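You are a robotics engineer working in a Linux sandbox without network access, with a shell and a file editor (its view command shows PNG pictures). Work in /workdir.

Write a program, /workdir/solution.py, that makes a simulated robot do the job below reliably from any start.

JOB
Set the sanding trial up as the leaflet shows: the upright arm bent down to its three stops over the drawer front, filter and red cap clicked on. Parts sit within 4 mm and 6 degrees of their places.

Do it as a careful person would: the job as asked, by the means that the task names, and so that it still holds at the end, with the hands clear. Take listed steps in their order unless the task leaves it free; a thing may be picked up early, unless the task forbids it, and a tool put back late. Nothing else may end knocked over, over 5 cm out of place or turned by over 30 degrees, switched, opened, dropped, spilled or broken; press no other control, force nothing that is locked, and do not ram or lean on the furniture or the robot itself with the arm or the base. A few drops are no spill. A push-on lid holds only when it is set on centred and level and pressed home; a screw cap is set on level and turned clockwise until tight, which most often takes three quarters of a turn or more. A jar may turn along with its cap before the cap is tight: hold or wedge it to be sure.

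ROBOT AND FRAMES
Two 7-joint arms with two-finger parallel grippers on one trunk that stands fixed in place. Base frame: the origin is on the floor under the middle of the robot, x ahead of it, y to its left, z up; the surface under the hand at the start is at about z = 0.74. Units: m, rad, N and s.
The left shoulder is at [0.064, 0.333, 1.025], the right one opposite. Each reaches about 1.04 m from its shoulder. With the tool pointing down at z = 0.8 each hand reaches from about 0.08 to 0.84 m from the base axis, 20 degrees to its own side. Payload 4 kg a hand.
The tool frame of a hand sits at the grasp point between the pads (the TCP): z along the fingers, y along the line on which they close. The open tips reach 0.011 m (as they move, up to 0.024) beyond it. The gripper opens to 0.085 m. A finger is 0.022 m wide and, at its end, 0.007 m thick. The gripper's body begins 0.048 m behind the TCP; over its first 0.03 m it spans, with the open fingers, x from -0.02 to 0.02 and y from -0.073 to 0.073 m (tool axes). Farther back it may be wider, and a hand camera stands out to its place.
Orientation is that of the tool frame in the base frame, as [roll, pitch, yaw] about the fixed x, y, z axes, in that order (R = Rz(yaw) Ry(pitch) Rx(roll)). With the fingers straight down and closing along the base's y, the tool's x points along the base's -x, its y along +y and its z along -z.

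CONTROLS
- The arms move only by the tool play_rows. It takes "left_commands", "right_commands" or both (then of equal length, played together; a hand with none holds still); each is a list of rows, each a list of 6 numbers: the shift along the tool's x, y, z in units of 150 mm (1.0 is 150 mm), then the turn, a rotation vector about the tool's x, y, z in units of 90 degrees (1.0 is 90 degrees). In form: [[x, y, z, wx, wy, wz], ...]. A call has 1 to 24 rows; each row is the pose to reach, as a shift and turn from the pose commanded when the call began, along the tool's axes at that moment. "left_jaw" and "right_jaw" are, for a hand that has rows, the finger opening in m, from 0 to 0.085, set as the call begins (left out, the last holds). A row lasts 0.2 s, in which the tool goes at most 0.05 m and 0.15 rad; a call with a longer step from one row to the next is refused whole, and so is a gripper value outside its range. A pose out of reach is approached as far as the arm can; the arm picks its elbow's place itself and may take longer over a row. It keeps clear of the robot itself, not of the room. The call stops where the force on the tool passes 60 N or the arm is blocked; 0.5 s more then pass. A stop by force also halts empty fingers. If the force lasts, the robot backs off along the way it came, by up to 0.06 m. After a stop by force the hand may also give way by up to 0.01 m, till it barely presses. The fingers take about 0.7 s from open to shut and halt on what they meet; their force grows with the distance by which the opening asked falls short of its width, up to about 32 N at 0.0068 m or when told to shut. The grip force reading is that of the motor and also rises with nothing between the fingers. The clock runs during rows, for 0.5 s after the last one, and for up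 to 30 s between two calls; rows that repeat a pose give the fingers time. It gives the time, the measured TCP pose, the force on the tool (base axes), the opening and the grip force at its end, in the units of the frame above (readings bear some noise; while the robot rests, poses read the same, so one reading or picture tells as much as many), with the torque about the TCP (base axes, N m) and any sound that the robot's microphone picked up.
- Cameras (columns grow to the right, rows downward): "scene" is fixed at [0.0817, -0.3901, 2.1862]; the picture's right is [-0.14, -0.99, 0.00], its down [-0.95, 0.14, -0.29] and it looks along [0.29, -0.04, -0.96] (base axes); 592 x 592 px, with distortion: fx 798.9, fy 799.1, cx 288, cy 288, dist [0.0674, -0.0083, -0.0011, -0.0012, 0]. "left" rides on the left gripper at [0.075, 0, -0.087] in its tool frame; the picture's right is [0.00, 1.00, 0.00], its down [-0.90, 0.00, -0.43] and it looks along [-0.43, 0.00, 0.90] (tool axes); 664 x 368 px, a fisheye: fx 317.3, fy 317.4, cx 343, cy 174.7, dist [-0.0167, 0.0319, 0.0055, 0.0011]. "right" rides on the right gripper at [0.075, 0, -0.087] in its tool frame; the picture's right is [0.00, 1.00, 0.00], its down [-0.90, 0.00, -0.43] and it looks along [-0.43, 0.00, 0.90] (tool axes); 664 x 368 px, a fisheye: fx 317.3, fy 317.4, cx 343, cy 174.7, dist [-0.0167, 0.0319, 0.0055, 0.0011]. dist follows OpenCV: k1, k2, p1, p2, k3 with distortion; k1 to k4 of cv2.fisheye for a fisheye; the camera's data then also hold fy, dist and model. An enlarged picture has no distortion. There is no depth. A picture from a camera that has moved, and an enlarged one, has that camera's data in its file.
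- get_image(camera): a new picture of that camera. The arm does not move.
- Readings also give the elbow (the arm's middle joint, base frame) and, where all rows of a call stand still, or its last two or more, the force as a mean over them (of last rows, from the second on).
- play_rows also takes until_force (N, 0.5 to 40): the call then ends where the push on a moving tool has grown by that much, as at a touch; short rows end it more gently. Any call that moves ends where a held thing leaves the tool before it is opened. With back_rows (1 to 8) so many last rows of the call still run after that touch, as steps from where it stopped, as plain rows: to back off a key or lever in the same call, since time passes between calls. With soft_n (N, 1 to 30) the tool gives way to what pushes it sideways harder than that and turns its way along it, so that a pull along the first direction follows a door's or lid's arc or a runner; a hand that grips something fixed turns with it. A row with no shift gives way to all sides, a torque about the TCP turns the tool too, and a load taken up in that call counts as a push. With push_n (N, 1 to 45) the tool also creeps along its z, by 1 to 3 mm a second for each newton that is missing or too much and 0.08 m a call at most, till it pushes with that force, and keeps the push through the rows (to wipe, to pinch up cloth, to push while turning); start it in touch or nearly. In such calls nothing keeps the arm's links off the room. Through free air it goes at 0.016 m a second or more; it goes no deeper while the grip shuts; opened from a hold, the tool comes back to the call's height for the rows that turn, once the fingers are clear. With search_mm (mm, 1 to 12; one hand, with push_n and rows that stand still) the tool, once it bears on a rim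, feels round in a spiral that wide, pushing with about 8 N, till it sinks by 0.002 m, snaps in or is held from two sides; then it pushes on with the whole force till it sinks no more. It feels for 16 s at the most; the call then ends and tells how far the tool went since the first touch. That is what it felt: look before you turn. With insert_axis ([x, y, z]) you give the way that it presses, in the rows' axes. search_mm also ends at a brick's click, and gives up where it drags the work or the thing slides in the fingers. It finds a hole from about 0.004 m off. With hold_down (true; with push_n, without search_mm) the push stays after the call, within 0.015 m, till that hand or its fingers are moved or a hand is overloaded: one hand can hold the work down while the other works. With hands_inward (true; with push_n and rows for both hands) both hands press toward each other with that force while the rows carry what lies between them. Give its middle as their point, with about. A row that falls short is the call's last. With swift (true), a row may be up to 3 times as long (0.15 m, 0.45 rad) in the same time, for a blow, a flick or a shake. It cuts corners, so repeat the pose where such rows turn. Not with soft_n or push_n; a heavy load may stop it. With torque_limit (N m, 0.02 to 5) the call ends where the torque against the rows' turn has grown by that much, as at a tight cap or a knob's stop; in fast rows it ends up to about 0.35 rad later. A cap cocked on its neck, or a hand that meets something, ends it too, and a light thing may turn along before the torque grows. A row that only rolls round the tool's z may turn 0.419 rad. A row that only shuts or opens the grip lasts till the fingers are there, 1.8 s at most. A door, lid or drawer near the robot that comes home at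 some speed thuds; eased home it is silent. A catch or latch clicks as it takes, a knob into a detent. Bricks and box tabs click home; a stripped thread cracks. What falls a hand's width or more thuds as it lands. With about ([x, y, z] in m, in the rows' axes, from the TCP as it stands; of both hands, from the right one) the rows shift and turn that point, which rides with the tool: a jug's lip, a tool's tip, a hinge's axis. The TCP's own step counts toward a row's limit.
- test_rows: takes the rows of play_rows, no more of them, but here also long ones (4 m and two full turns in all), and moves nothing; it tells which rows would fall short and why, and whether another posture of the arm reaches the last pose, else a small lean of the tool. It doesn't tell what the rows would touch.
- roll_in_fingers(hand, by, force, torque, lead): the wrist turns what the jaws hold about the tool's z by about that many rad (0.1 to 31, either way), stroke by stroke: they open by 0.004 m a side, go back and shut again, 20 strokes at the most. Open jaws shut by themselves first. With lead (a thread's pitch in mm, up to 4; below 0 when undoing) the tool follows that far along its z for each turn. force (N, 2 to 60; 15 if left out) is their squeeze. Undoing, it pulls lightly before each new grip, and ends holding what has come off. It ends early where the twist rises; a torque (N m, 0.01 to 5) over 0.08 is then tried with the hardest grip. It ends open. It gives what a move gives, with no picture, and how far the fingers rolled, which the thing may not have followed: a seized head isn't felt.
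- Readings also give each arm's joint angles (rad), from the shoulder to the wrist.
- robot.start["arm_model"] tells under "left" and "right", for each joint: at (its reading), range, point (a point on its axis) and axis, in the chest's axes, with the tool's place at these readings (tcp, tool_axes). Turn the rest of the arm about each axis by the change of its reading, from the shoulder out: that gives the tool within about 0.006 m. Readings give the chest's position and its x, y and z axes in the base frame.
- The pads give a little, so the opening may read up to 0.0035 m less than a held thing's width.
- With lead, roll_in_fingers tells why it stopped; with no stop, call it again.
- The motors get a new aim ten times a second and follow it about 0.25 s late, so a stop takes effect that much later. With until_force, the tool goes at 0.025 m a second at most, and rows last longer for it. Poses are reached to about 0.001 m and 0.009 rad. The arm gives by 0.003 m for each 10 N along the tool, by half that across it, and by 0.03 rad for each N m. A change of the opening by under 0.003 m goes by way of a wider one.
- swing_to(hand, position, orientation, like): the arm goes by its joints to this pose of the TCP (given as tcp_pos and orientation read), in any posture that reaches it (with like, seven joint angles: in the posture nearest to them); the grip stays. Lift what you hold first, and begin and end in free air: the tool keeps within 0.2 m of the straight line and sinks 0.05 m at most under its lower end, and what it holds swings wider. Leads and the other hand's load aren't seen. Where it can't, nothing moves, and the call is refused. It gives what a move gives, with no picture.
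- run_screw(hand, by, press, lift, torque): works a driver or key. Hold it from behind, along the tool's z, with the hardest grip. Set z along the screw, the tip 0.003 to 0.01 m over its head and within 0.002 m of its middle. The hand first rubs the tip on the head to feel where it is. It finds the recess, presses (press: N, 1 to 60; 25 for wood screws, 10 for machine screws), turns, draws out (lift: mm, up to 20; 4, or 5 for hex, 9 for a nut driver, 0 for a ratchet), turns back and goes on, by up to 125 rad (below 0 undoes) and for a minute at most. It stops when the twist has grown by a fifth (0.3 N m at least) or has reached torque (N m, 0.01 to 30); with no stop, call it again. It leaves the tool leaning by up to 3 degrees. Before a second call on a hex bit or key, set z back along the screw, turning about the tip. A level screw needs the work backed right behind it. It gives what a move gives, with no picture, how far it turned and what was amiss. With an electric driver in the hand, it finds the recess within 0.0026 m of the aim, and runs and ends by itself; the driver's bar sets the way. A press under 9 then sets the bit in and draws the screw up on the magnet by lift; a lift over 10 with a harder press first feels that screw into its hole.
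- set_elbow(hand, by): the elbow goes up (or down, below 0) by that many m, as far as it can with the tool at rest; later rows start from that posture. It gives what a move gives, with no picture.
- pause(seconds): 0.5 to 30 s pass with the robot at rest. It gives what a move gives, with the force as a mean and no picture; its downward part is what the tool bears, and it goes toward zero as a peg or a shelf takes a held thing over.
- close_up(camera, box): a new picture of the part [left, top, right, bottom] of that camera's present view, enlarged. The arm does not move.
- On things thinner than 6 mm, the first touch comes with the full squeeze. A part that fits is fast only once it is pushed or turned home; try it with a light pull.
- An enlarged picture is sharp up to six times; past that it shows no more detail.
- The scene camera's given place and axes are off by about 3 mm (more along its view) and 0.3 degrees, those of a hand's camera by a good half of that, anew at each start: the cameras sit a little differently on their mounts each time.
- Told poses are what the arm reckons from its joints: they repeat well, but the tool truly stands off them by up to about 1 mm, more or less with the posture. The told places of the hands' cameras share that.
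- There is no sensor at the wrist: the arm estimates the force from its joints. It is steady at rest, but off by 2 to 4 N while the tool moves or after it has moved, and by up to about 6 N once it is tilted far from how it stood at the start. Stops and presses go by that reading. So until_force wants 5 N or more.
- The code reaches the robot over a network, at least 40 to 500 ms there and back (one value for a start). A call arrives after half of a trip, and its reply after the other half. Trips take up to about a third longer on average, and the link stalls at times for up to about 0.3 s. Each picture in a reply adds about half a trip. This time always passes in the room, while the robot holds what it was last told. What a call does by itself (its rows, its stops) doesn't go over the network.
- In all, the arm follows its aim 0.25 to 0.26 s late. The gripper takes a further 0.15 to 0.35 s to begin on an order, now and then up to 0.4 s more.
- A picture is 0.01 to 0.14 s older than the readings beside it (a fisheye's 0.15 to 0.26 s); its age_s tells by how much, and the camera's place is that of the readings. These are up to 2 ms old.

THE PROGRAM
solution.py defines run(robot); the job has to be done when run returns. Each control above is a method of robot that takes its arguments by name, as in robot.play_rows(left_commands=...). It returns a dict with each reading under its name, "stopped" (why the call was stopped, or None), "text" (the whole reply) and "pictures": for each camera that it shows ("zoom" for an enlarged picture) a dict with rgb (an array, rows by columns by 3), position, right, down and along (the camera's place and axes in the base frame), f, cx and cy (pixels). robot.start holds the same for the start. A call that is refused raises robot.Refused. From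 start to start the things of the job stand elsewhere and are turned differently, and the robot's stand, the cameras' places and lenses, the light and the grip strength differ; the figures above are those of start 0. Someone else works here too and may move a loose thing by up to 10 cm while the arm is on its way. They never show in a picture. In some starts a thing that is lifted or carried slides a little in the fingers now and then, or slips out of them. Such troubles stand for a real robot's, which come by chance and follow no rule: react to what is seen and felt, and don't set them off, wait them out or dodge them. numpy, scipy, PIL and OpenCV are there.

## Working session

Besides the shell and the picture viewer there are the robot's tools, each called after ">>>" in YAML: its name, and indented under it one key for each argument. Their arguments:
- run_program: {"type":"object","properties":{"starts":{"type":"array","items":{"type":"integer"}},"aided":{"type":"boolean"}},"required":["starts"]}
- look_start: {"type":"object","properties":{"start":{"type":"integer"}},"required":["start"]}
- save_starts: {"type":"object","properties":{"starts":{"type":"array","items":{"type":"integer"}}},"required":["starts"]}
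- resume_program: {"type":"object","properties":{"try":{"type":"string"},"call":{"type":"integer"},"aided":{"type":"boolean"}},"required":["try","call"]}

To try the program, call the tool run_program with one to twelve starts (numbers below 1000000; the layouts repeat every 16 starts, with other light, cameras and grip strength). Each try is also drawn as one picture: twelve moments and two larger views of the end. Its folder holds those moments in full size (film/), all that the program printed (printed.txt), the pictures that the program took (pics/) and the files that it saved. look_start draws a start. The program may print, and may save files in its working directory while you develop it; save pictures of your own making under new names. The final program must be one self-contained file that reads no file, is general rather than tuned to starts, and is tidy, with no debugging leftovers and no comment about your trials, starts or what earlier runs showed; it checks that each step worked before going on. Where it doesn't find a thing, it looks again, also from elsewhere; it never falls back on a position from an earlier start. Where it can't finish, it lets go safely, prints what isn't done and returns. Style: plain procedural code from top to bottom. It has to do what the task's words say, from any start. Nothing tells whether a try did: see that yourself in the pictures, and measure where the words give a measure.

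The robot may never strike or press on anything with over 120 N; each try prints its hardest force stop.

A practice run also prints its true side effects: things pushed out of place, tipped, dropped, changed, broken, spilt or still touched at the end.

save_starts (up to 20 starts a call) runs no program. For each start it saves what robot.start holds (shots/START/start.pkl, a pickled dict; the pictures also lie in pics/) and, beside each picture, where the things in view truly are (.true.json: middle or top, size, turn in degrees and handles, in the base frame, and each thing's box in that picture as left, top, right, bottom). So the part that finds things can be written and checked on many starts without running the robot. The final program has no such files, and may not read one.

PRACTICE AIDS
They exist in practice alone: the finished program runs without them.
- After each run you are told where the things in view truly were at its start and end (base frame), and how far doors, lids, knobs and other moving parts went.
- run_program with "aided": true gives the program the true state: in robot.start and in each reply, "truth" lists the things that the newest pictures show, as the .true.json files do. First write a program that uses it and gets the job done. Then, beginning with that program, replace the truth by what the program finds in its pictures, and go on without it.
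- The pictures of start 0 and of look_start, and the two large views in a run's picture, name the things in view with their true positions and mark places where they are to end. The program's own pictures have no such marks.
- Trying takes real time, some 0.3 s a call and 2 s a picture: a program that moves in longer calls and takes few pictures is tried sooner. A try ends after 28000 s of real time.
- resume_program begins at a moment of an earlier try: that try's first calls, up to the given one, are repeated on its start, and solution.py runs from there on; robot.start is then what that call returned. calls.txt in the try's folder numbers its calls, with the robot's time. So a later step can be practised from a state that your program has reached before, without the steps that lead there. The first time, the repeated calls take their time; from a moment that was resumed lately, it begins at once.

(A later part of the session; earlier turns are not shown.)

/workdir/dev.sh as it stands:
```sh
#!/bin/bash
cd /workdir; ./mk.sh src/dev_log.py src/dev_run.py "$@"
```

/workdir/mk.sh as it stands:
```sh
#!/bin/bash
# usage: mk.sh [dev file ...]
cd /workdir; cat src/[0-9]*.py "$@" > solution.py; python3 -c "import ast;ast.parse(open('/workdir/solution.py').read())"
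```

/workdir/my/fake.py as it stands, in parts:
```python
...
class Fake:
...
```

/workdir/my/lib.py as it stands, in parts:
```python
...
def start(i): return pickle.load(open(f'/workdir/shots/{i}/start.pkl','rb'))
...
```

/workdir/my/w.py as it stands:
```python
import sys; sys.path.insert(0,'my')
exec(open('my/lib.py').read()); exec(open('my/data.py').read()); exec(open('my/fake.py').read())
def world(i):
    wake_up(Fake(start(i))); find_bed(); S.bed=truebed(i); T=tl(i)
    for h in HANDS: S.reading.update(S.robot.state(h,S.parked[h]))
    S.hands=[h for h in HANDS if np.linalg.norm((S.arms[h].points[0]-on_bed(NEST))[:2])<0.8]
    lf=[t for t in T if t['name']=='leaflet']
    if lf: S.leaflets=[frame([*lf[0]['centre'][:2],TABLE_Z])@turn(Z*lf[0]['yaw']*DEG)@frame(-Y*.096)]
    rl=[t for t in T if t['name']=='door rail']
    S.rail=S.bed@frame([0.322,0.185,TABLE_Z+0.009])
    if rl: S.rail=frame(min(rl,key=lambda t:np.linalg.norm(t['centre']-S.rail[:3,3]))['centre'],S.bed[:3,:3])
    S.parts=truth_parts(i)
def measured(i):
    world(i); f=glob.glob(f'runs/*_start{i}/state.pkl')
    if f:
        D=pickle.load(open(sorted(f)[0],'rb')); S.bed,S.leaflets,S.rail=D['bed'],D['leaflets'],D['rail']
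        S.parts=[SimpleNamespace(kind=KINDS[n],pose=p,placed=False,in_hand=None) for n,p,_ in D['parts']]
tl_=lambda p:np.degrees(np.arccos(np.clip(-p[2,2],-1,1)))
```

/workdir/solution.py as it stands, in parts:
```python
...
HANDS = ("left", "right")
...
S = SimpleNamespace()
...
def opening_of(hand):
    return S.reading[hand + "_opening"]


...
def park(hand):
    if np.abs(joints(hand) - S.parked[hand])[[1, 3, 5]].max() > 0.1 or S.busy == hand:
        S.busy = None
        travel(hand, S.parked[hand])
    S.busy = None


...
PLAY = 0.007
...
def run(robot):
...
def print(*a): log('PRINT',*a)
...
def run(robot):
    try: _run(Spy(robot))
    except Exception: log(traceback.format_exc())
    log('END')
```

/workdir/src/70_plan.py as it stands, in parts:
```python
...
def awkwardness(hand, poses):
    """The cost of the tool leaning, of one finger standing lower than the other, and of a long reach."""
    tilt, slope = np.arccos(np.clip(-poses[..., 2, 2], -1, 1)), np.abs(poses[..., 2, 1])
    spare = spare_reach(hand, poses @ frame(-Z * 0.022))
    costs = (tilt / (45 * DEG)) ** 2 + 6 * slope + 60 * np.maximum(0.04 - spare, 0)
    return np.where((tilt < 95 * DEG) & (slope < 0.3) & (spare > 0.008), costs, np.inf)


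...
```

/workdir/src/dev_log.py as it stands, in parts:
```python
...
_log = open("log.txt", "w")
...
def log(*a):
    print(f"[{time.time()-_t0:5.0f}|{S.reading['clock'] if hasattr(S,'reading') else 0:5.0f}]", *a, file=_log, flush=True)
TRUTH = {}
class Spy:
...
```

```bash
cd /workdir && python3 - <<'E'
p='/workdir/src/dev_log.py'; s=open(p).read()
a=s.index('    print(f"[{time'); b=s.index('TRUTH = {}')
s=s[:a]+'''    _log.write(" ".join([f"[{time.time()-_t0:5.0f}|{S.reading['clock'] if hasattr(S,'reading') else 0:5.0f}]", *map(str,a)])+"\\n"); _log.flush()
'''+s[b:]
open(p,'w').write(s)
E
cat > my/dry.py <<'E'
# offline dry run of the whole job with a kinematic robot and stubbed perception
exec(open('my/w.py').read())
import os
I=int(sys.argv[1]); measured(I); base=dict(vars(S)); st=start(I); fake=S.robot; os.chdir('/tmp')
def get_ready():
    for k in ('bed','leaflets','rail','parts','hands','last_seen'): setattr(S,k,base[k])
    for h in HANDS: park(h)
def glance(hand,kind,pose,prior): return pose
def measure(kind,place,orientations,skip=()): return skip[0].pose
_pr=Fake.play_rows
def play_rows(self,**k):
    h='left' if 'left_commands' in k else 'right'
    if k.get('until_force')==7 and opening_of(h)==0: k[h+'_commands']=k[h+'_commands'][:max(1,len(k[h+'_commands'])//2)]
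    r=_pr(self,**k); r['text']=''
    if h+'_jaw' in k and 0<k[h+'_jaw']<opening_of(h) and abs(opening_of(h)-k[h+'_jaw']-PLAY-.009)<1e-6: r[h+'_opening']=k[h+'_jaw']+.007
    return {**{a:b for a,b in S.reading.items() if a.startswith(h)},**r}
Fake.play_rows=play_rows
for f in ('dev_log','dev_run'): exec(compile(open(f'/workdir/src/{f}.py').read(),f,'exec'))
run(Fake(st))
E
./dev.sh; python3 my/dry.py 0; grep -v -e '#[0-9]' -e FEEL /tmp/log.txt | cut -c1-150 | tail -70; python3 -m pyflakes solution.py 2>&1 | head
```

```text
[    0|    0] READY ['right'] {}
[    0|    0] CARRY fence
[    0|    0] PICK fence [-0.3698  0.0078  0.761 ] right final 16>0 tip [0.  0.  1.5] w 16.0
[    1|    0]   BRING to [-0.045  0.008  0.773] q [-0.14  0.78  0.36  1.28 -0.28  1.13 -1.84]
[    1|    0] CARRY dog
[    1|    0] PICK dog [ 0.1839 -0.164   0.761 ] right final 0>0 tip [ 0.  -0.  -0.5] w 16.0
[    2|    0]   BRING to [-0.095 -0.068  0.775] q [ 0.05  0.7   0.39  1.45 -0.29  1.04 -1.95]
[    2|    0] CARRY dog
[    3|    0] PICK dog [0.244  0.1846 0.761 ] right final 15>15 tip [-3.2 -0.   1.2] w 16.0
[    6|    0]   BRING to [-0.129 -0.03   0.775] q [-0.27  0.94  0.    0.94 -0.18  1.45 -0.74]
[    6|    0] CARRY dog
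[    6|    0] PICK dog [ 0.1315 -0.1258  0.773 ] right final 15>15 tip [-3.2 -0.   1.2] w 16.0
[    7|    0]   BRING to [ 0.005 -0.068  0.775] q [-0.62  0.53 -0.51  1.89  0.67  0.66  2.04]
[    7|    0] CARRY dog
[    7|    0] PICK dog [0.2935 0.0503 0.761 ] right final 15>15 tip [-3.2 -0.   1.2] w 16.0
[   11|    0]   BRING to [ 0.039 -0.03   0.775] q [-0.28  0.67  0.    1.51  0.29  1.04  1.17]
[   11|    0] CARRY drawer front
[   11|    0] PICK drawer front [-0.2149  0.0001  0.761 ] right final 0>0 tip [ 0. -0. 11.] w 58.0
[   11|    0]   BRING to [-0.045 -0.03   0.776] q [-0.07  0.72  0.38  1.44 -0.29  1.04 -1.84]
[   11|    0] BEND 0
[   14|    0] BEND 1
[   15|    0] BEND 2
[   16|    0] CARRY filter
[   16|    0] PICK filter [0.1867 0.0976 0.777 ] right final 0>0 tip [ 0.  0. 28.] w 31.0
[   17|    0]   BRING to [-0.1071 -0.03    0.8345] q [-0.2   0.7   0.    1.17 -0.    1.28 -1.9 ]
[   18|    0]   PUSH ['']
[   18|    0] CARRY ring
[   18|    0] PICK ring [ 0.0502 -0.135   0.756 ] right final 4>45 tip [-4.9  0.   9.5] w 36.0
[   18|    0]   BRING to [-0.0451 -0.03    0.9215] q [0.02 0.28 0.   2.   1.16 0.59 1.42]
[   19|    0] CARRY ring
[   19|    0] PICK ring [ 0.3295 -0.0919  0.746 ] right final 0>0 tip [ 0. -0.  4.] w 36.0
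[   19|    0]   BRING to [-0.0451 -0.03    0.9335] q [-0.29  0.57  0.    1.15 -0.    1.42  1.34]
[   20|    0] CARRY cap
[   21|    0] PICK cap [0.2899 0.1104 0.749 ] right stage 15>75 tip [-5.5  0.  10. ] w 17.8
[   25|    0]   BRING to [ 0.0805 -0.0728  0.7789] q [ 0.27  0.95  0.    2.23 -1.57 -1.31 -0.05]
[   25|    0] CARRY cap
[   26|    0] PICK cap [ 0.085  -0.065   0.7789] right final 15>90 tip [ 1.   0.  13.5] w 17.8
[   28|    0]   BRING to [-0.0451 -0.03    0.9435] q [ 0.51  0.99  0.31  1.49  1.15  1.59 -2.42]
[   28|    0]   PUSH ['']
[   28|    0] END
python3.13: No module named pyflakes/workdir/src/80_handle.py:93: UserWarning: Gimbal lock detected. Setting third angle to zero since it is not possible to uniquely determine all angles.
  travel(hand, put.posture)
dev_log:20: UserWarning: Gimbal lock detected. Setting third angle to zero since it is not possible to uniquely determine all angles.
/workdir/my/dry.py:14: UserWarning: Gimbal lock detected. Setting third angle to zero since it is not possible to uniquely determine all angles.
  r=_pr(self,**k); r['text']=''
/workdir/src/40_motion.py:149: UserWarning: Gimbal lock detected. Setting third angle to zero since it is not possible to uniquely determine all angles.
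  travel(hand, S.parked[hand])
```

```bash
cd /workdir && sed -i 's/(tilt < 95 \* DEG)/(tilt < 82 * DEG)/' src/70_plan.py && ./dev.sh && export OMP_NUM_THREADS=1 OPENBLAS_NUM_THREADS=1 && python3 my/t19.py 0 10 | grep cap
```

```text
   cap tilt 180: [r 15>75 tip[-6  0 10] c11.3 2s] [r 15>15 tip[-1  0 10] c2.8 2s] [r 15>75 tip[-3  0 13] c9.9 0s]
   cap tilt 90: [r 30>30 tip[0 0 1] c9.6 4s] [l 15>0 tip[2 0 8] c4.9 3s] [l 15>75 tip[-3  0 13] c10.1 0s]
```

>>> run_program:
  starts: [3,6]
  aided: true

```text
start 3: the program ran to its end; ended at 369 s after 169 calls; force stops 0; side effects: trial dog3 is still touched; picture: runs/012_start3/film.png
truly, at the start (base frame, m): bench dog middle [0.633, -0.098, 0.754], turned 109.0 degrees; bench dog middle [0.338, 0.067, 0.754], turned 100.0 degrees; bench dog middle [0.344, 0.033, 0.754], turned -15.0 degrees; bench dog middle [0.632, -0.049, 0.754], turned 72.0 degrees; back fence middle [0.543, 0.42, 0.767], turned -28.0 degrees; primed drawer front middle [0.48, 0.335, 0.761], turned 0.0 degrees; ring weight middle [0.39, -0.217, 0.746], turned -29.0 degrees; ring weight middle [0.483, -0.204, 0.746], turned -137.0 degrees; keeper cap middle [0.588, -0.117, 0.761], turned -90.0 degrees; dust filter middle [0.578, -0.067, 0.777], turned -90.0 degrees; sander head middle [0.451, -0.004, 1.117], turned to -0.0 degrees (shut 0.0, open 70.0); forearm link middle [0.539, -0.002, 1.015], turned to -0.0 degrees (shut 0.0, open 90.0); upper arm link middle [0.501, -0.002, 0.874], turned to -0.0 degrees (shut 0.0, open 20.0); trial bed middle [0.48, 0.12, 0.788], turned -90.0 degrees; trial arm kit board middle [0.48, 0.145, 0.753], turned -90.0 degrees; leaflet middle [0.744, 0.22, 0.873], turned -85.0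 degrees
truly, at the end (base frame, m): bench dog middle [0.413, 0.215, 0.77], turned 140.0 degrees; bench dog middle [0.338, 0.067, 0.754], turned 100.0 degrees; bench dog middle [0.344, 0.033, 0.754], turned -15.0 degrees; bench dog middle [0.221, -0.583, 1.214], turned 66.0 degrees; back fence middle [0.488, 0.165, 0.77], turned -90.0 degrees; primed drawer front middle [0.48, 0.335, 0.761], turned 0.0 degrees; ring weight middle [0.39, -0.217, 0.746], turned -29.0 degrees; ring weight middle [0.483, -0.204, 0.746], turned -137.0 degrees; keeper cap middle [0.588, -0.117, 0.761], turned -90.0 degrees; dust filter middle [0.578, -0.067, 0.777], turned -90.0 degrees
truly, parts that move: sander head turns from 0 (shut) to 70 (open) degrees: -0 at the start, -0 to -0 on the way, -0 at the end; forearm link turns from 0 (shut) to 90 (open) degrees: -0 at the start, -0 to -0 on the way, -0 at the end; upper arm link turns from 0 (shut) to 20 (open) degrees: -0 at the start, -0 to -0 on the way, -0 at the end

start 6: the program ran to its end; ended at 2497 s after 961 calls; force stops 0; side effects: none; picture: runs/012_start6/film.png
truly, at the start (base frame, m): bench dog middle [0.365, -0.555, 0.766], turned -63.0 degrees; bench dog middle [0.475, -0.413, 0.754], turned -132.0 degrees; bench dog middle [0.336, -0.728, 0.754], turned 14.0 degrees; bench dog middle [0.372, -0.807, 0.754], turned -155.0 degrees; back fence middle [0.826, -0.3, 0.754], turned -18.0 degrees; primed drawer front middle [0.763, -0.405, 0.761], turned -40.0 degrees; ring weight middle [0.296, -0.563, 0.746], turned -157.0 degrees; ring weight middle [0.297, -0.786, 0.746], turned 33.0 degrees; keeper cap middle [0.474, -0.781, 0.761], turned -135.0 degrees; dust filter middle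 [0.503, -0.739, 0.777], turned -135.0 degrees; sander head middle [0.457, -0.605, 1.117], turned to -0.0 degrees (shut 0.0, open 70.0); forearm link middle [0.521, -0.665, 1.015], turned to -0.0 degrees (shut 0.0, open 90.0); upper arm link middle [0.494, -0.639, 0.874], turned to -0.0 degrees (shut 0.0, open 20.0); trial bed middle [0.566, -0.538, 0.788], turned -135.0 degrees; trial arm kit board middle [0.583, -0.52, 0.753], turned -135.0 degrees
truly, at the end (base frame, m): bench dog middle [0.585, -0.423, 0.77], turned 27.0 degrees; bench dog middle [0.515, -0.493, 0.77], turned -79.0 degrees; bench dog middle [0.636, -0.425, 0.77], turned 60.0 degrees; bench dog middle [0.517, -0.543, 0.77], turned -17.0 degrees; back fence middle [0.603, -0.511, 0.77], turned -135.0 degrees; primed drawer front middle [0.577, -0.484, 0.779], turned -135.0 degrees; ring weight middle [0.296, -0.563, 0.746], turned -157.0 degrees; ring weight middle [0.297, -0.786, 0.746], turned 33.0 degrees; keeper cap middle [0.474, -0.781, 0.761], turned -135.0 degrees; dust filter middle [0.615, -0.446, 0.861], turned -105.0 degrees
truly, parts that move: sander head turns from 0 (shut) to 70 (open) degrees: -0 at the start, -0 to 70 on the way, 70 at the end; forearm link turns from 0 (shut) to 90 (open) degrees: -0 at the start, -0 to 90 on the way, 90 at the end; upper arm link turns from 0 (shut) to 20 (open) degrees: -0 at the start, -0 to 20 on the way, 20 at the end
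```

```bash
cd /workdir; grep -A400 READY runs/012_start3/log.txt | grep -v swing_to | cut -c1-230 | head -90
```

```text
[  398|  267] READY ['right', 'left'] {}
[  398|  267] CARRY fence
[  399|  267] PICK fence [-0.3008  0.0633  0.7742] left final 0>0 tip [0.  0.  3.5] w 16.0
[  411|  275] #103 play_rows left n1 {'left_jaw': 0.02300000000000002} at [-0.301   0.0629  0.8594] F [0.5, 1.1, -1.1] open 0.0228 grip 0.1   1.8s
[  413|  277] #104 play_rows left n2 {} at [-0.3011  0.064   0.8294] F [1.1, -0.2, -0.8] open 0.0228 grip 0.1   2.4s
[  414|  278] #105 play_rows left n1 {} at [-0.3005  0.0628  0.8304] F [0.5, 0.2, -2.3] open 0.0228 grip 0.1   1.1s
[  416|  279] #106 close_up left    1.9s
[  416|  279]   GLANCE fence tool [ 0.9  0.6 -0.1] bed [1.  0.6 0.1] rot [ 0.  -0.  -0.1] sup 0.93
[  417|  279] #107 play_rows left n1 {} at [-0.2995  0.0638  0.829 ] F [-0.8, -0.4, 0.5] open 0.0228 grip 0.2   1.1s
[  418|  280] #108 play_rows left n1 {} at [-0.3005  0.0647  0.831 ] F [-0.4, 0.6, 0.1] open 0.0228 grip 0.0   1.2s
[  420|  281] #109 play_rows left n1 {} at [-0.2996  0.0637  0.8295] F [0.6, 1.5, 0.2] open 0.0228 grip 0.0   1.1s
[  422|  281] #110 play_rows left n7 {'until_force': 7} at [-0.2995  0.0639  0.7948] F [0.8, -0.4, 0.2] open 0.0228 grip 0.0   2.6s
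[  422|  283]   FEEL short 0.4
[  424|  283] #111 play_rows left n1 {'left_jaw': 0.007000000000000022} at [-0.2994  0.0638  0.7959] F [0.3, -0.1, -0.7] open 0.0161 grip 27.9   2.0s
[  428|  285] #112 play_rows left n5 {} at [-0.3005  0.0635  0.8782] F [-0.2, -0.3, -1.6] open 0.0161 grip 27.6   3.3s
[  434|  288] #114 close_up left    2.3s
[  434|  288]   GLANCE fence tool [-0.5 -0.1  0.5] bed [-0.5  0.1 -0.5] rot [-0.   0.8 -0. ] sup 0.88
[  434|  288]   BRING to [-0.045  0.008  0.773] q [ 0.06  0.58 -0.46  1.71  0.31  0.92  0.92]
[  436|  288] #115 play_rows left n4 {} at [-0.0448  0.0087  0.8159] F [0.3, 1.2, -1.2] open 0.0161 grip 27.6   2.5s
[  437|  290] #116 play_rows left n1 {} at [-0.0444  0.0074  0.8158] F [0.2, 0.5, -1.1] open 0.0161 grip 27.6   1.3s
[  440|  291] #117 play_rows left n3 {'until_force': 7} at [-0.0444  0.008   0.8007] F [0.2, -0.7, -1.1] open 0.0161 grip 28.3   2.2s
[  440|  292]   FEEL short 0.5
[  443|  292] #118 play_rows left n1 {'left_jaw': 0.025099999999999997} at [-0.0443  0.008   0.801 ] F [0.5, -0.8, -0.8] open 0.0247 grip 0.0   3.1s
[  445|  293] #119 play_rows left n4 {} at [-0.0436  0.0083  0.8353] F [0.2, 0.9, -1.1] open 0.0247 grip 0.2   2.7s
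[  448|  295] #120 close_up left    2.1s
[  448|  295]   GLANCE fence tool [ 0.2  0.3 -0.9] bed [ 0.2 -0.3  0.9] rot [ 0.1  0.1 -0.2] sup 0.98
[  449|  295] #121 play_rows left n2 {} at [-0.0431  0.008   0.8616] F [0.7, 1.6, -2.0] open 0.0247 grip 0.0   1.5s
[  449|  296] CARRY dog
[  452|  296] PICK dog [0.2178 0.1523 0.7615] right final 0>0 tip [ 0.  -0.  -0.5] w 16.0
[  470|  310] #126 play_rows right n1 {'right_jaw': 0.023} at [0.218  0.1517 0.8589] F [1.9, -0.6, -0.8] open 0.0233 grip 0.1   2.9s
[  472|  311] #127 play_rows right n3 {} at [0.2178 0.1524 0.8138] F [1.0, 0.2, 0.3] open 0.0233 grip 0.1   1.8s
[  474|  312] #128 close_up right    2.0s
[  474|  312]   GLANCE dog tool [-0.1  0.2 -0. ] bed [ 0.2 -0.1  0. ] rot [-0.  0. -0.] sup 0.98
[  476|  312] #129 play_rows right n1 {} at [0.2181 0.1521 0.8129] F [1.0, -0.1, -0.7] open 0.0233 grip 0.0   1.3s
[  478|  314] #130 play_rows right n7 {'until_force': 7} at [0.2174 0.1525 0.7786] F [0.7, 0.4, -0.4] open 0.0233 grip 0.2   2.7s
[  478|  316]   FEEL short 0.7
[  481|  316] #131 play_rows right n1 {'right_jaw': 0.007000000000000001} at [0.2173 0.1525 0.7783] F [0.4, 0.5, 0.4] open 0.0161 grip 28.7   2.4s
[  484|  317] #132 play_rows right n6 {} at [0.2185 0.1525 0.8753] F [1.4, 0.4, -1.0] open 0.0161 grip 28.4   3.0s
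[  502|  327] #135 close_up right    3.2s
[  502|  327]   GLANCE dog tool [-0.5  0.3  0. ] bed [ 0.5 -0.2 -0. ] rot [ 0.  -0.9 -0. ] sup 0.66
[  502|  327]   BRING to [-0.095 -0.068  0.775] q [ 1.    0.96 -0.    0.87  0.    1.31 -0.21]
[  505|  327] #136 play_rows right n4 {} at [-0.0959 -0.0679  0.8119] F [0.2, 0.2, 0.6] open 0.0161 grip 28.1   2.6s
[  508|  329] #137 play_rows right n3 {'until_force': 7} at [-0.0957 -0.0684  0.8069] F [0.4, 0.3, -0.1] open 0.0161 grip 28.6 stopped in row 3 (right hand): the force on the tool changed by as much as was asked; the commanded pos
[  508|  330]   FEEL short 8.1
[  519|  330] #138 play_rows right n8 {'push_n': 9, 'insert_axis': [-0.014999437506328091, -0.0015924737463932003, 0.9998862339795768], 'search_mm': 4} at [-0.0947 -0.0684  0.7942] F [0.9, 0.6, 1.6] open 0.0161 grip 28.5 stopped i
[  519|  334]   PUSH ["right joints allow a turn about the tool's z of: [3.316, -3.665]", 'the right tool went since the first touch: [0.0, -0.0009, -0.0124]', 'stopped in row 8 (right hand): it sank and bears again, or is held fr
[  522|  334] #139 play_rows right n1 {'right_jaw': 0.025099999999999997} at [-0.0947 -0.0684  0.7942] F [1.4, 0.2, -0.4] open 0.0257 grip 0.1   2.7s
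[  524|  336] #140 play_rows right n4 {} at [-0.0942 -0.0686  0.829 ] F [0.6, 0.6, -1.0] open 0.0257 grip 0.0   1.9s
[  525|  337] #141 close_up right    1.9s
[  525|  337]   GLANCE dog tool [-0.4  0.2  0.3] bed [ 0.4 -0.1 -0.4] rot [-0.3 -1.1 -0. ] sup 0.97
[  528|  337] #142 play_rows right n2 {} at [-0.0949 -0.0686  0.8588] F [1.2, 0.1, -0.9] open 0.0257 grip 0.1   2.3s
[  528|  339] CARRY dog
[  529|  339] PICK dog [0.1687 0.1515 0.7616] right final 15>15 tip [-3.2 -0.   1.2] w 16.0
[  542|  346] #145 play_rows right n1 {'right_jaw': 0.023} at [0.1771 0.1606 0.8606] F [0.9, -0.5, -0.6] open 0.0223 grip 0.0   2.9s
[  544|  347] #146 play_rows right n3 {} at [0.1773 0.1598 0.8132] F [1.2, -0.1, -0.9] open 0.0223 grip 0.1   1.8s
[  545|  348] #147 close_up right    1.9s
[  545|  348]   GLANCE dog tool [-0.6 -0.3  0.2] bed [-0.7 -0.3 -0. ] rot [ 0.  0. -0.] sup 0.99
[  546|  348] #148 play_rows right n1 {} at [0.1763 0.1591 0.8127] F [0.1, -0.8, -0.4] open 0.0223 grip 0.0   1.0s
[  549|  349] #149 play_rows right n7 {'until_force': 7} at [0.1705 0.1536 0.7797] F [1.6, 0.0, 0.7] open 0.0223 grip 0.1   2.9s
[  549|  351]   FEEL short 0.6
[  552|  351] #150 play_rows right n1 {'right_jaw': 0.007000000000000001} at [0.1706 0.1536 0.7799] F [1.3, 0.0, 0.7] open 0.0161 grip 28.2   2.8s
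[  555|  353] #151 play_rows right n6 {} at [0.1707 0.1531 0.8747] F [0.5, 0.3, -0.6] open 0.0161 grip 28.2   3.1s
[  563|  359] PRINT Trying again: a swing was refused (it found no way there; nothing moved)
[  564|  359] PRINT Trying again: a swing was refused (it found no way there; nothing moved)
[  566|  359] PRINT Trying again: a swing was refused (it found no way there; nothing moved)
[  567|  359] PRINT Trying again: a swing was refused (it found no way there; nothing moved)
[  568|  359] PRINT Trying again: a swing was refused (it found no way there; nothing moved)
[  569|  359] PRINT Trying again: a swing was refused (it found no way there; nothing moved)
[  570|  359] PRINT Trying again: a swing was refused (it found no way there; nothing moved)
[  571|  359] PRINT Trying again: a swing was refused (it found no way there; nothing moved)
[  572|  359] PRINT Trying again: a swing was refused (it found no way there; nothing moved)
[  574|  359] PRINT Trying again: a swing was refused (it found no way there; nothing moved)
[  575|  359] PRINT Trying again: a swing was refused (it found no way there; nothing moved)
[  576|  359] PRINT Trying again: a swing was refused (it found no way there; nothing moved)
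[  578|  359] PRINT Trying again: a swing was refused (it found no way there; nothing moved)
[  579|  359] PRINT Trying again: a swing was refused (it found no way there; nothing moved)
[  580|  359] PRINT Trying again: a swing was refused (it found no way there; nothing moved)
[  580|  359] PRINT Not done: dog
[  591|  369] END
```

```bash
cd /workdir && grep -A2000 READY runs/012_start6/log.txt | grep -v -e '#[0-9]' | cut -c1-210 | head -100
```

```text
[  307|  214] READY ['right'] {}
[  307|  214] CARRY fence
[  307|  214] PICK fence [-0.3517  0.0152  0.761 ] right final 15>15 tip [-3.   0.   3.2] w 16.0
[  324|  225]   GLANCE fence tool [ 0.3 -0.1  0. ] bed [-0.2  0.2  0.1] rot [ 0. -0. -0.] sup 0.88
[  328|  229]   FEEL short 0.5
[  352|  239]   GLANCE fence tool [-0.8  0.2 -0.1] bed [-0.8 -0.2 -0.2] rot [ 0.1 -1.2 -0.1] sup 0.90
[  352|  239]   BRING to [-0.045  0.008  0.773] q [-0.19  0.87  0.02  1.08  0.21  1.34 -2.22]
[  358|  243]   FEEL short 0.8
[  364|  246]   GLANCE fence tool [ 0.3  0.7 -1.1] bed [ 0.  -0.7  1.1] rot [ 0.2 -0.2  0.1] sup 0.98
[  366|  247] CARRY dog
[  367|  247] PICK dog [0.3264 0.0541 0.7606] right final 0>0 tip [ 0.  -0.  -0.5] w 16.0
[  386|  260]   GLANCE dog tool [ 0. -0.  0.] bed [0. 0. 0.] rot [0. 0. 0.] sup 0.00
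[  386|  260] PRINT Trying again: the dog is no longer where it was
[  388|  262] CARRY dog
[  389|  262] PICK dog [ 0.297  -0.0274  0.7615] right final 0>0 tip [ 0.  -0.  -0.5] w 16.0
[  398|  267]   GLANCE dog tool [-0.1  0.5  0. ] bed [-0.4 -0.3 -0. ] rot [ 0. -0.  0.] sup 0.98
[  402|  270]   FEEL short 0.6
[  431|  284]   GLANCE dog tool [-0.7 -0.1  0.3] bed [-0.7  0.1 -0.3] rot [-0.  -2.2  0. ] sup 0.72
[  431|  284]   BRING to [-0.129 -0.03   0.775] q [-0.17  0.79 -0.01  1.22  0.    1.12 -2.2 ]
[  436|  287]   FEEL short 7.2
[  488|  305]   PUSH ["right joints allow a turn about the tool's z of: [1.396, -5.934]", 'the right tool went since the first touch: [-0.0006, -0.0007, -0.0001]']
[  498|  309]   GLANCE dog tool [-0.1 -0.5  0.1] bed [-0.1  0.5 -0.1] rot [ 0.3 -0.4  0. ] sup 0.97
[  500|  311] CARRY dog
[  500|  311] PICK dog [ 0.1542 -0.1285  0.7728] right final 15>15 tip [-3.2 -0.   1.2] w 16.0
[  520|  322]   GLANCE dog tool [-0.9  1.1  0.2] bed [-1.2 -0.9 -0. ] rot [-0. -0.  0.] sup 0.98
[  525|  326]   FEEL short 0.4
[  551|  338]   GLANCE dog tool [ 0.2 -0.2  0. ] bed [-0.2  0.2 -0.1] rot [-0.   0.1 -0. ] sup 0.64
[  551|  338]   BRING to [-0.095 -0.068  0.775] q [-0.28  0.82  0.01  1.21 -0.19  1.31 -0.7 ]
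[  556|  342]   FEEL short 6.4
[  604|  360]   PUSH ["right joints allow a turn about the tool's z of: [2.793, -4.363]", 'the right tool went since the first touch: [-0.0003, -0.001, 0.0002]']
[  612|  363]   GLANCE dog tool [ 0.2 -0.   0.7] bed [-0.   0.1 -0.8] rot [ 0.1 -0.3 -0. ] sup 0.84
[  613|  365] CARRY dog
[  614|  365] PICK dog [-0.0238 -0.1518  0.7611] right final 15>15 tip [-3.2 -0.   1.2] w 16.0
[  623|  371]   GLANCE dog tool [-0.1  0.2  0. ] bed [ 0.2 -0.  -0. ] rot [-0. -0.  0.] sup 0.98
[  629|  377]   FEEL short 0.7
[  641|  383]   GLANCE dog tool [ 0.2 -0.1  0.1] bed [-0.2 -0.  -0.2] rot [-0.  -0.5 -0. ] sup 0.69
[  641|  383]   BRING to [ 0.005 -0.068  0.775] q [-0.27  0.74 -0.01  1.37  0.14  1.26  0.46]
[  649|  388]   FEEL short 0.9
[  654|  391]   GLANCE dog tool [0.2 0.6 0.6] bed [ 0.3  0.5 -0.6] rot [-0.1 -0.4  0. ] sup 0.99
[  655|  392] CARRY dog
[  744|  454] FIT dog 2 [ 0.3274 -0.0218  0.7524] -> [ 0.3301 -0.0195  0.7478] [ 0.04 -1.   -0.04] score 0.98 lead 0.49
[  746|  454] PICK dog [ 0.3301 -0.0195  0.7478] right stage 3>3 tip [ 1.  -3.7  3.1] w 28.2
[  766|  470]   GLANCE dog tool [-0.6  0.2  0. ] bed [0.4 0.5 0. ] rot [0. 0. 0.] sup 0.94
[  770|  474]   FEEL short 0.7
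[  774|  477] PRINT Trying again: the dog is not between the fingers
[  777|  478] CARRY dog
[  807|  498] FIT dog 2 [ 0.331  -0.0136  0.7501] -> [ 0.3308 -0.0134  0.7476] [-0.37 -0.93  0.01] score 0.99 lead 0.55
[  810|  498] PICK dog [ 0.3308 -0.0134  0.7476] right stage 1>1 tip [ 1.  -3.7  3.1] w 28.2
[  831|  514]   GLANCE dog tool [-0.7  0.2 -0. ] bed [0.7 0.3 0. ] rot [-0. -0.  0.] sup 0.99
[  835|  518]   FEEL short 0.9
[  864|  534]   GLANCE dog tool [-0.6  0.3  0.1] bed [-0.   0.6 -0.1] rot [ 0.   3.6 -0. ] sup 0.46
[  864|  534]   BRING to [-0.0494 -0.0245  0.778 ] q [-0.3   0.73 -0.04  1.39  0.03  1.04  2.24]
[  868|  537]   FEEL short 0.4
[  887|  549] FIT dog 2 [-0.045  -0.03    0.7781] -> [-0.0465 -0.0309  0.7781] [ 0.59 -0.81  0.01] score 0.95 lead 0.31
[  887|  549] CARRY dog
[  887|  549] PICK dog [-0.0465 -0.0309  0.7781] right final 30>60 tip [-1.  -0.   7.2] w 16.0
[  904|  563]   GLANCE dog tool [ 0.1 -0.9  0. ] bed [-0.8 -0.5 -0. ] rot [ 0.  0. -0.] sup 0.99
[  908|  567]   FEEL short 0.9
[  930|  581]   GLANCE dog tool [0.2 0.3 0.1] bed [-0.3  0.1 -0.2] rot [-0.  -0.4 -0. ] sup 0.71
[  930|  581]   BRING to [ 0.039 -0.03   0.775] q [0.42 0.78 0.36 2.07 1.38 0.81 0.41]
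[  936|  585]   FEEL short 7.5
[  983|  603]   PUSH ["right joints allow a turn about the tool's z of: [5.585, -2.793]", 'the right tool went since the first touch: [0.001, 0.0011, 0.0]']
[  990|  607]   GLANCE dog tool [-0.4  1.  -0.1] bed [-0.8  0.6  0.4] rot [-0.1  0.1  0.1] sup 0.67
[  992|  609] CARRY drawer front
[  992|  609] PICK drawer front [-0.2329  0.0454  0.7612] right final 0>0 tip [ 0.  0. 11.] w 58.0
[ 1000|  618]   GLANCE drawer front tool [ 0.6 -0.3 -0.1] bed [-0.4  0.5  0.1] rot [-0.  -0.1 -0. ] sup 0.99
[ 1003|  621]   FEEL short 0.2
[ 1013|  629]   GLANCE drawer front tool [-0.4 -0.1  1. ] bed [-0.4  0.1 -1. ] rot [-0.  -0.5  0.4] sup 0.83
[ 1013|  629]   BRING to [-0.045 -0.03   0.776] q [-0.06  0.73  0.41  1.44 -0.31  1.04 -1.82]
[ 1020|  634]   FEEL short 0.7
[ 1024|  636]   GLANCE drawer front tool [-0.1 -0.2 -0.7] bed [-0.1  0.2  0.7] rot [ 0.  -0.2 -0.1] sup 0.99
[ 1025|  638] BEND 0
[ 1058|  664] PRINT Trying again: the model arm's joint was not felt at its stop
[ 1058|  664] BEND 1
[ 1100|  687] BEND 2
[ 1132|  708] CARRY filter
[ 1133|  708] PICK filter [0.1864 0.0981 0.7766] right final 0>0 tip [ 0.  0. 28.] w 31.0
[ 1148|  721]   GLANCE filter tool [-0.3 -0.1 -0.1] bed [-0.3  0.2  0.1] rot [-0. -0. -0.] sup 0.65
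[ 1152|  724]   FEEL short 0.7
[ 1173|  736]   GLANCE filter tool [ 0.3 -0.1 -0.3] bed [0.2 0.2 0.3] rot [-0.1 -0.1 -0. ] sup 0.72
[ 1173|  736]   BRING to [-0.1071 -0.03    0.8345] q [-0.2   0.7  -0.    1.17 -0.    1.27 -1.9 ]
[ 1177|  739]   FEEL short 11.9
[ 1192|  747]   PUSH ["right joints allow a turn about the tool's z of: [1.745, -5.585]", 'the right tool went since the first touch: [-0.0051, -0.0054, -0.011]', 'heard: snap', 'stopped in row 8 (right hand): 
[ 1197|  750]   GLANCE filter tool [3.4 1.2 3.9] bed [ 3.6 -0.3 -3.9] rot [-0.2 -3.3 -0. ] sup 0.33
[ 1219|  767] FIT filter 2 [-0.1071 -0.03    0.8595] -> [-0.1095 -0.0354  0.867 ] [-0.49 -0.24 -0.84] score 0.30 lead 0.03
[ 1227|  772] FIT filter 3 [-0.1071 -0.03    0.8595] -> [-0.1096 -0.0353  0.8673] [-0.49 -0.24 -0.84] score 0.24 lead 0.06
[ 1227|  772] PRINT Trying again: the filter has not stayed where it was let go
[ 1227|  772] CARRY filter
[ 1301|  837] FIT filter 2 [ 0.1903 -0.036   0.7952] -> [ 0.209  -0.0422  0.7868] [-0.79  0.    0.61] score 0.23 lead 0.01
[ 1380|  905] FIT filter 2 [-0.1413 -0.1163  0.7953] -> [-0.125  -0.0851  0.7607] [-0.93  0.02 -0.36] score 0.29 lead 0.02
[ 1388|  911] FIT filter 3 [-0.1413 -0.1163  0.7953] -> [-0.1361 -0.0727  0.7611] [ 0.08 -0.9  -0.43] score 0.20 lead 0.02
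[ 1402|  922] FIT filter 2 [-0.1601  0.0087  0.7952] -> [-0.1493 -0.0095  0.7754] [0.83 0.01 0.55] score 0.23 lead 0.04
[ 1423|  943] FIT filter 2 [-0.4248 -0.0782  0.7953] -> [-0.4038 -0.1344  0.9026] [-0.98 -0.01  0.18] score -0.07 lead 0.05
[ 1440|  958] FIT filter 2 [-0.1677  0.0325  0.7953] -> [-0.1398  0.0384  0.7844] [-0.89 -0.05 -0.46] score 0.19 lead 0.05
[ 1440|  958] PRINT Trying again: no loose filter is to be seen
[ 1440|  958] CARRY filter
[ 1465|  978] FIT filter 2 [-0.1356 -0.0524  0.7953] -> [-0.1447 -0.0528  0.7707] [0.83 0.01 0.56] score 0.27 lead 0.06
[ 1472|  983] FIT filter 3 [-0.1356 -0.0524  0.7953] -> [-0.1401 -0.0414  0.7672] [ 0.96 -0.05  0.28] score 0.20 lead 0.02
[ 1538| 1036] FIT filter 2 [-0.0847  0.0221  0.7953] -> [-0.0684 -0.0093  0.743 ] [ 0.01  1.   -0.01] score 0.24 lead 0.04
[ 1552| 1047] FIT filter 2 [ 0.1792 -0.0858  0.7952] -> [ 0.1871 -0.0833  0.7774] [-0.45  0.34  0.83] score 0.13 lead 0.00
```

```bash
cd /workdir && wc -l src/* && cat mk.sh dev.sh && ls my runs | head -100
```

```text
  101 src/10_head.py
   64 src/15_kinds.py
  138 src/20_kin.py
  125 src/30_world.py
  213 src/40_motion.py
  135 src/50_cam.py
  127 src/55_look.py
  178 src/60_fit.py
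  135 src/65_find.py
  196 src/70_plan.py
  163 src/80_handle.py
   58 src/85_bend.py
   72 src/90_main.py
   56 src/base0.py
   26 src/dev_collect.py
   35 src/dev_log.py
   45 src/dev_push.py
   36 src/dev_run.py
   21 src/dev_stock.py
   18 src/kin0.py
 1942 total
#!/bin/bash
# usage: mk.sh [dev file ...]
cd /workdir; cat src/[0-9]*.py "$@" > solution.py; python3 -c "import ast;ast.parse(open('/workdir/solution.py').read())"
#!/bin/bash
cd /workdir; ./mk.sh src/dev_log.py src/dev_run.py "$@"
my:
a.png
b.png
cmp.py
data.py
dry.py
fake.py
geo.py
grid0.png
grid1.png
grid2.png
grid3.png
l1.png
l2.png
l3.png
lib.py
mont.py
pic.py
t1.py
t10.py
t11.py
t12.py
t13.py
t14.py
t15.py
t16.py
t17.py
t18.py
t19.py
t2.py
t20.py
t21.py
t3.py
t4.py
t5.py
t6.py
t7.py
t8.py
t9.py
tab.py
w.py

runs:
002_start1
003_start7
004_start8
005_start5
006_start10
006_start4
007_start0
007_start10
007_start14
007_start15
007_start2
007_start9
008_start3
009_start3
010_start1
010_start10
010_start12
010_start13
010_start14
010_start15
010_start7
010_start9
011_start3
011_start6
012_start3
012_start6
```

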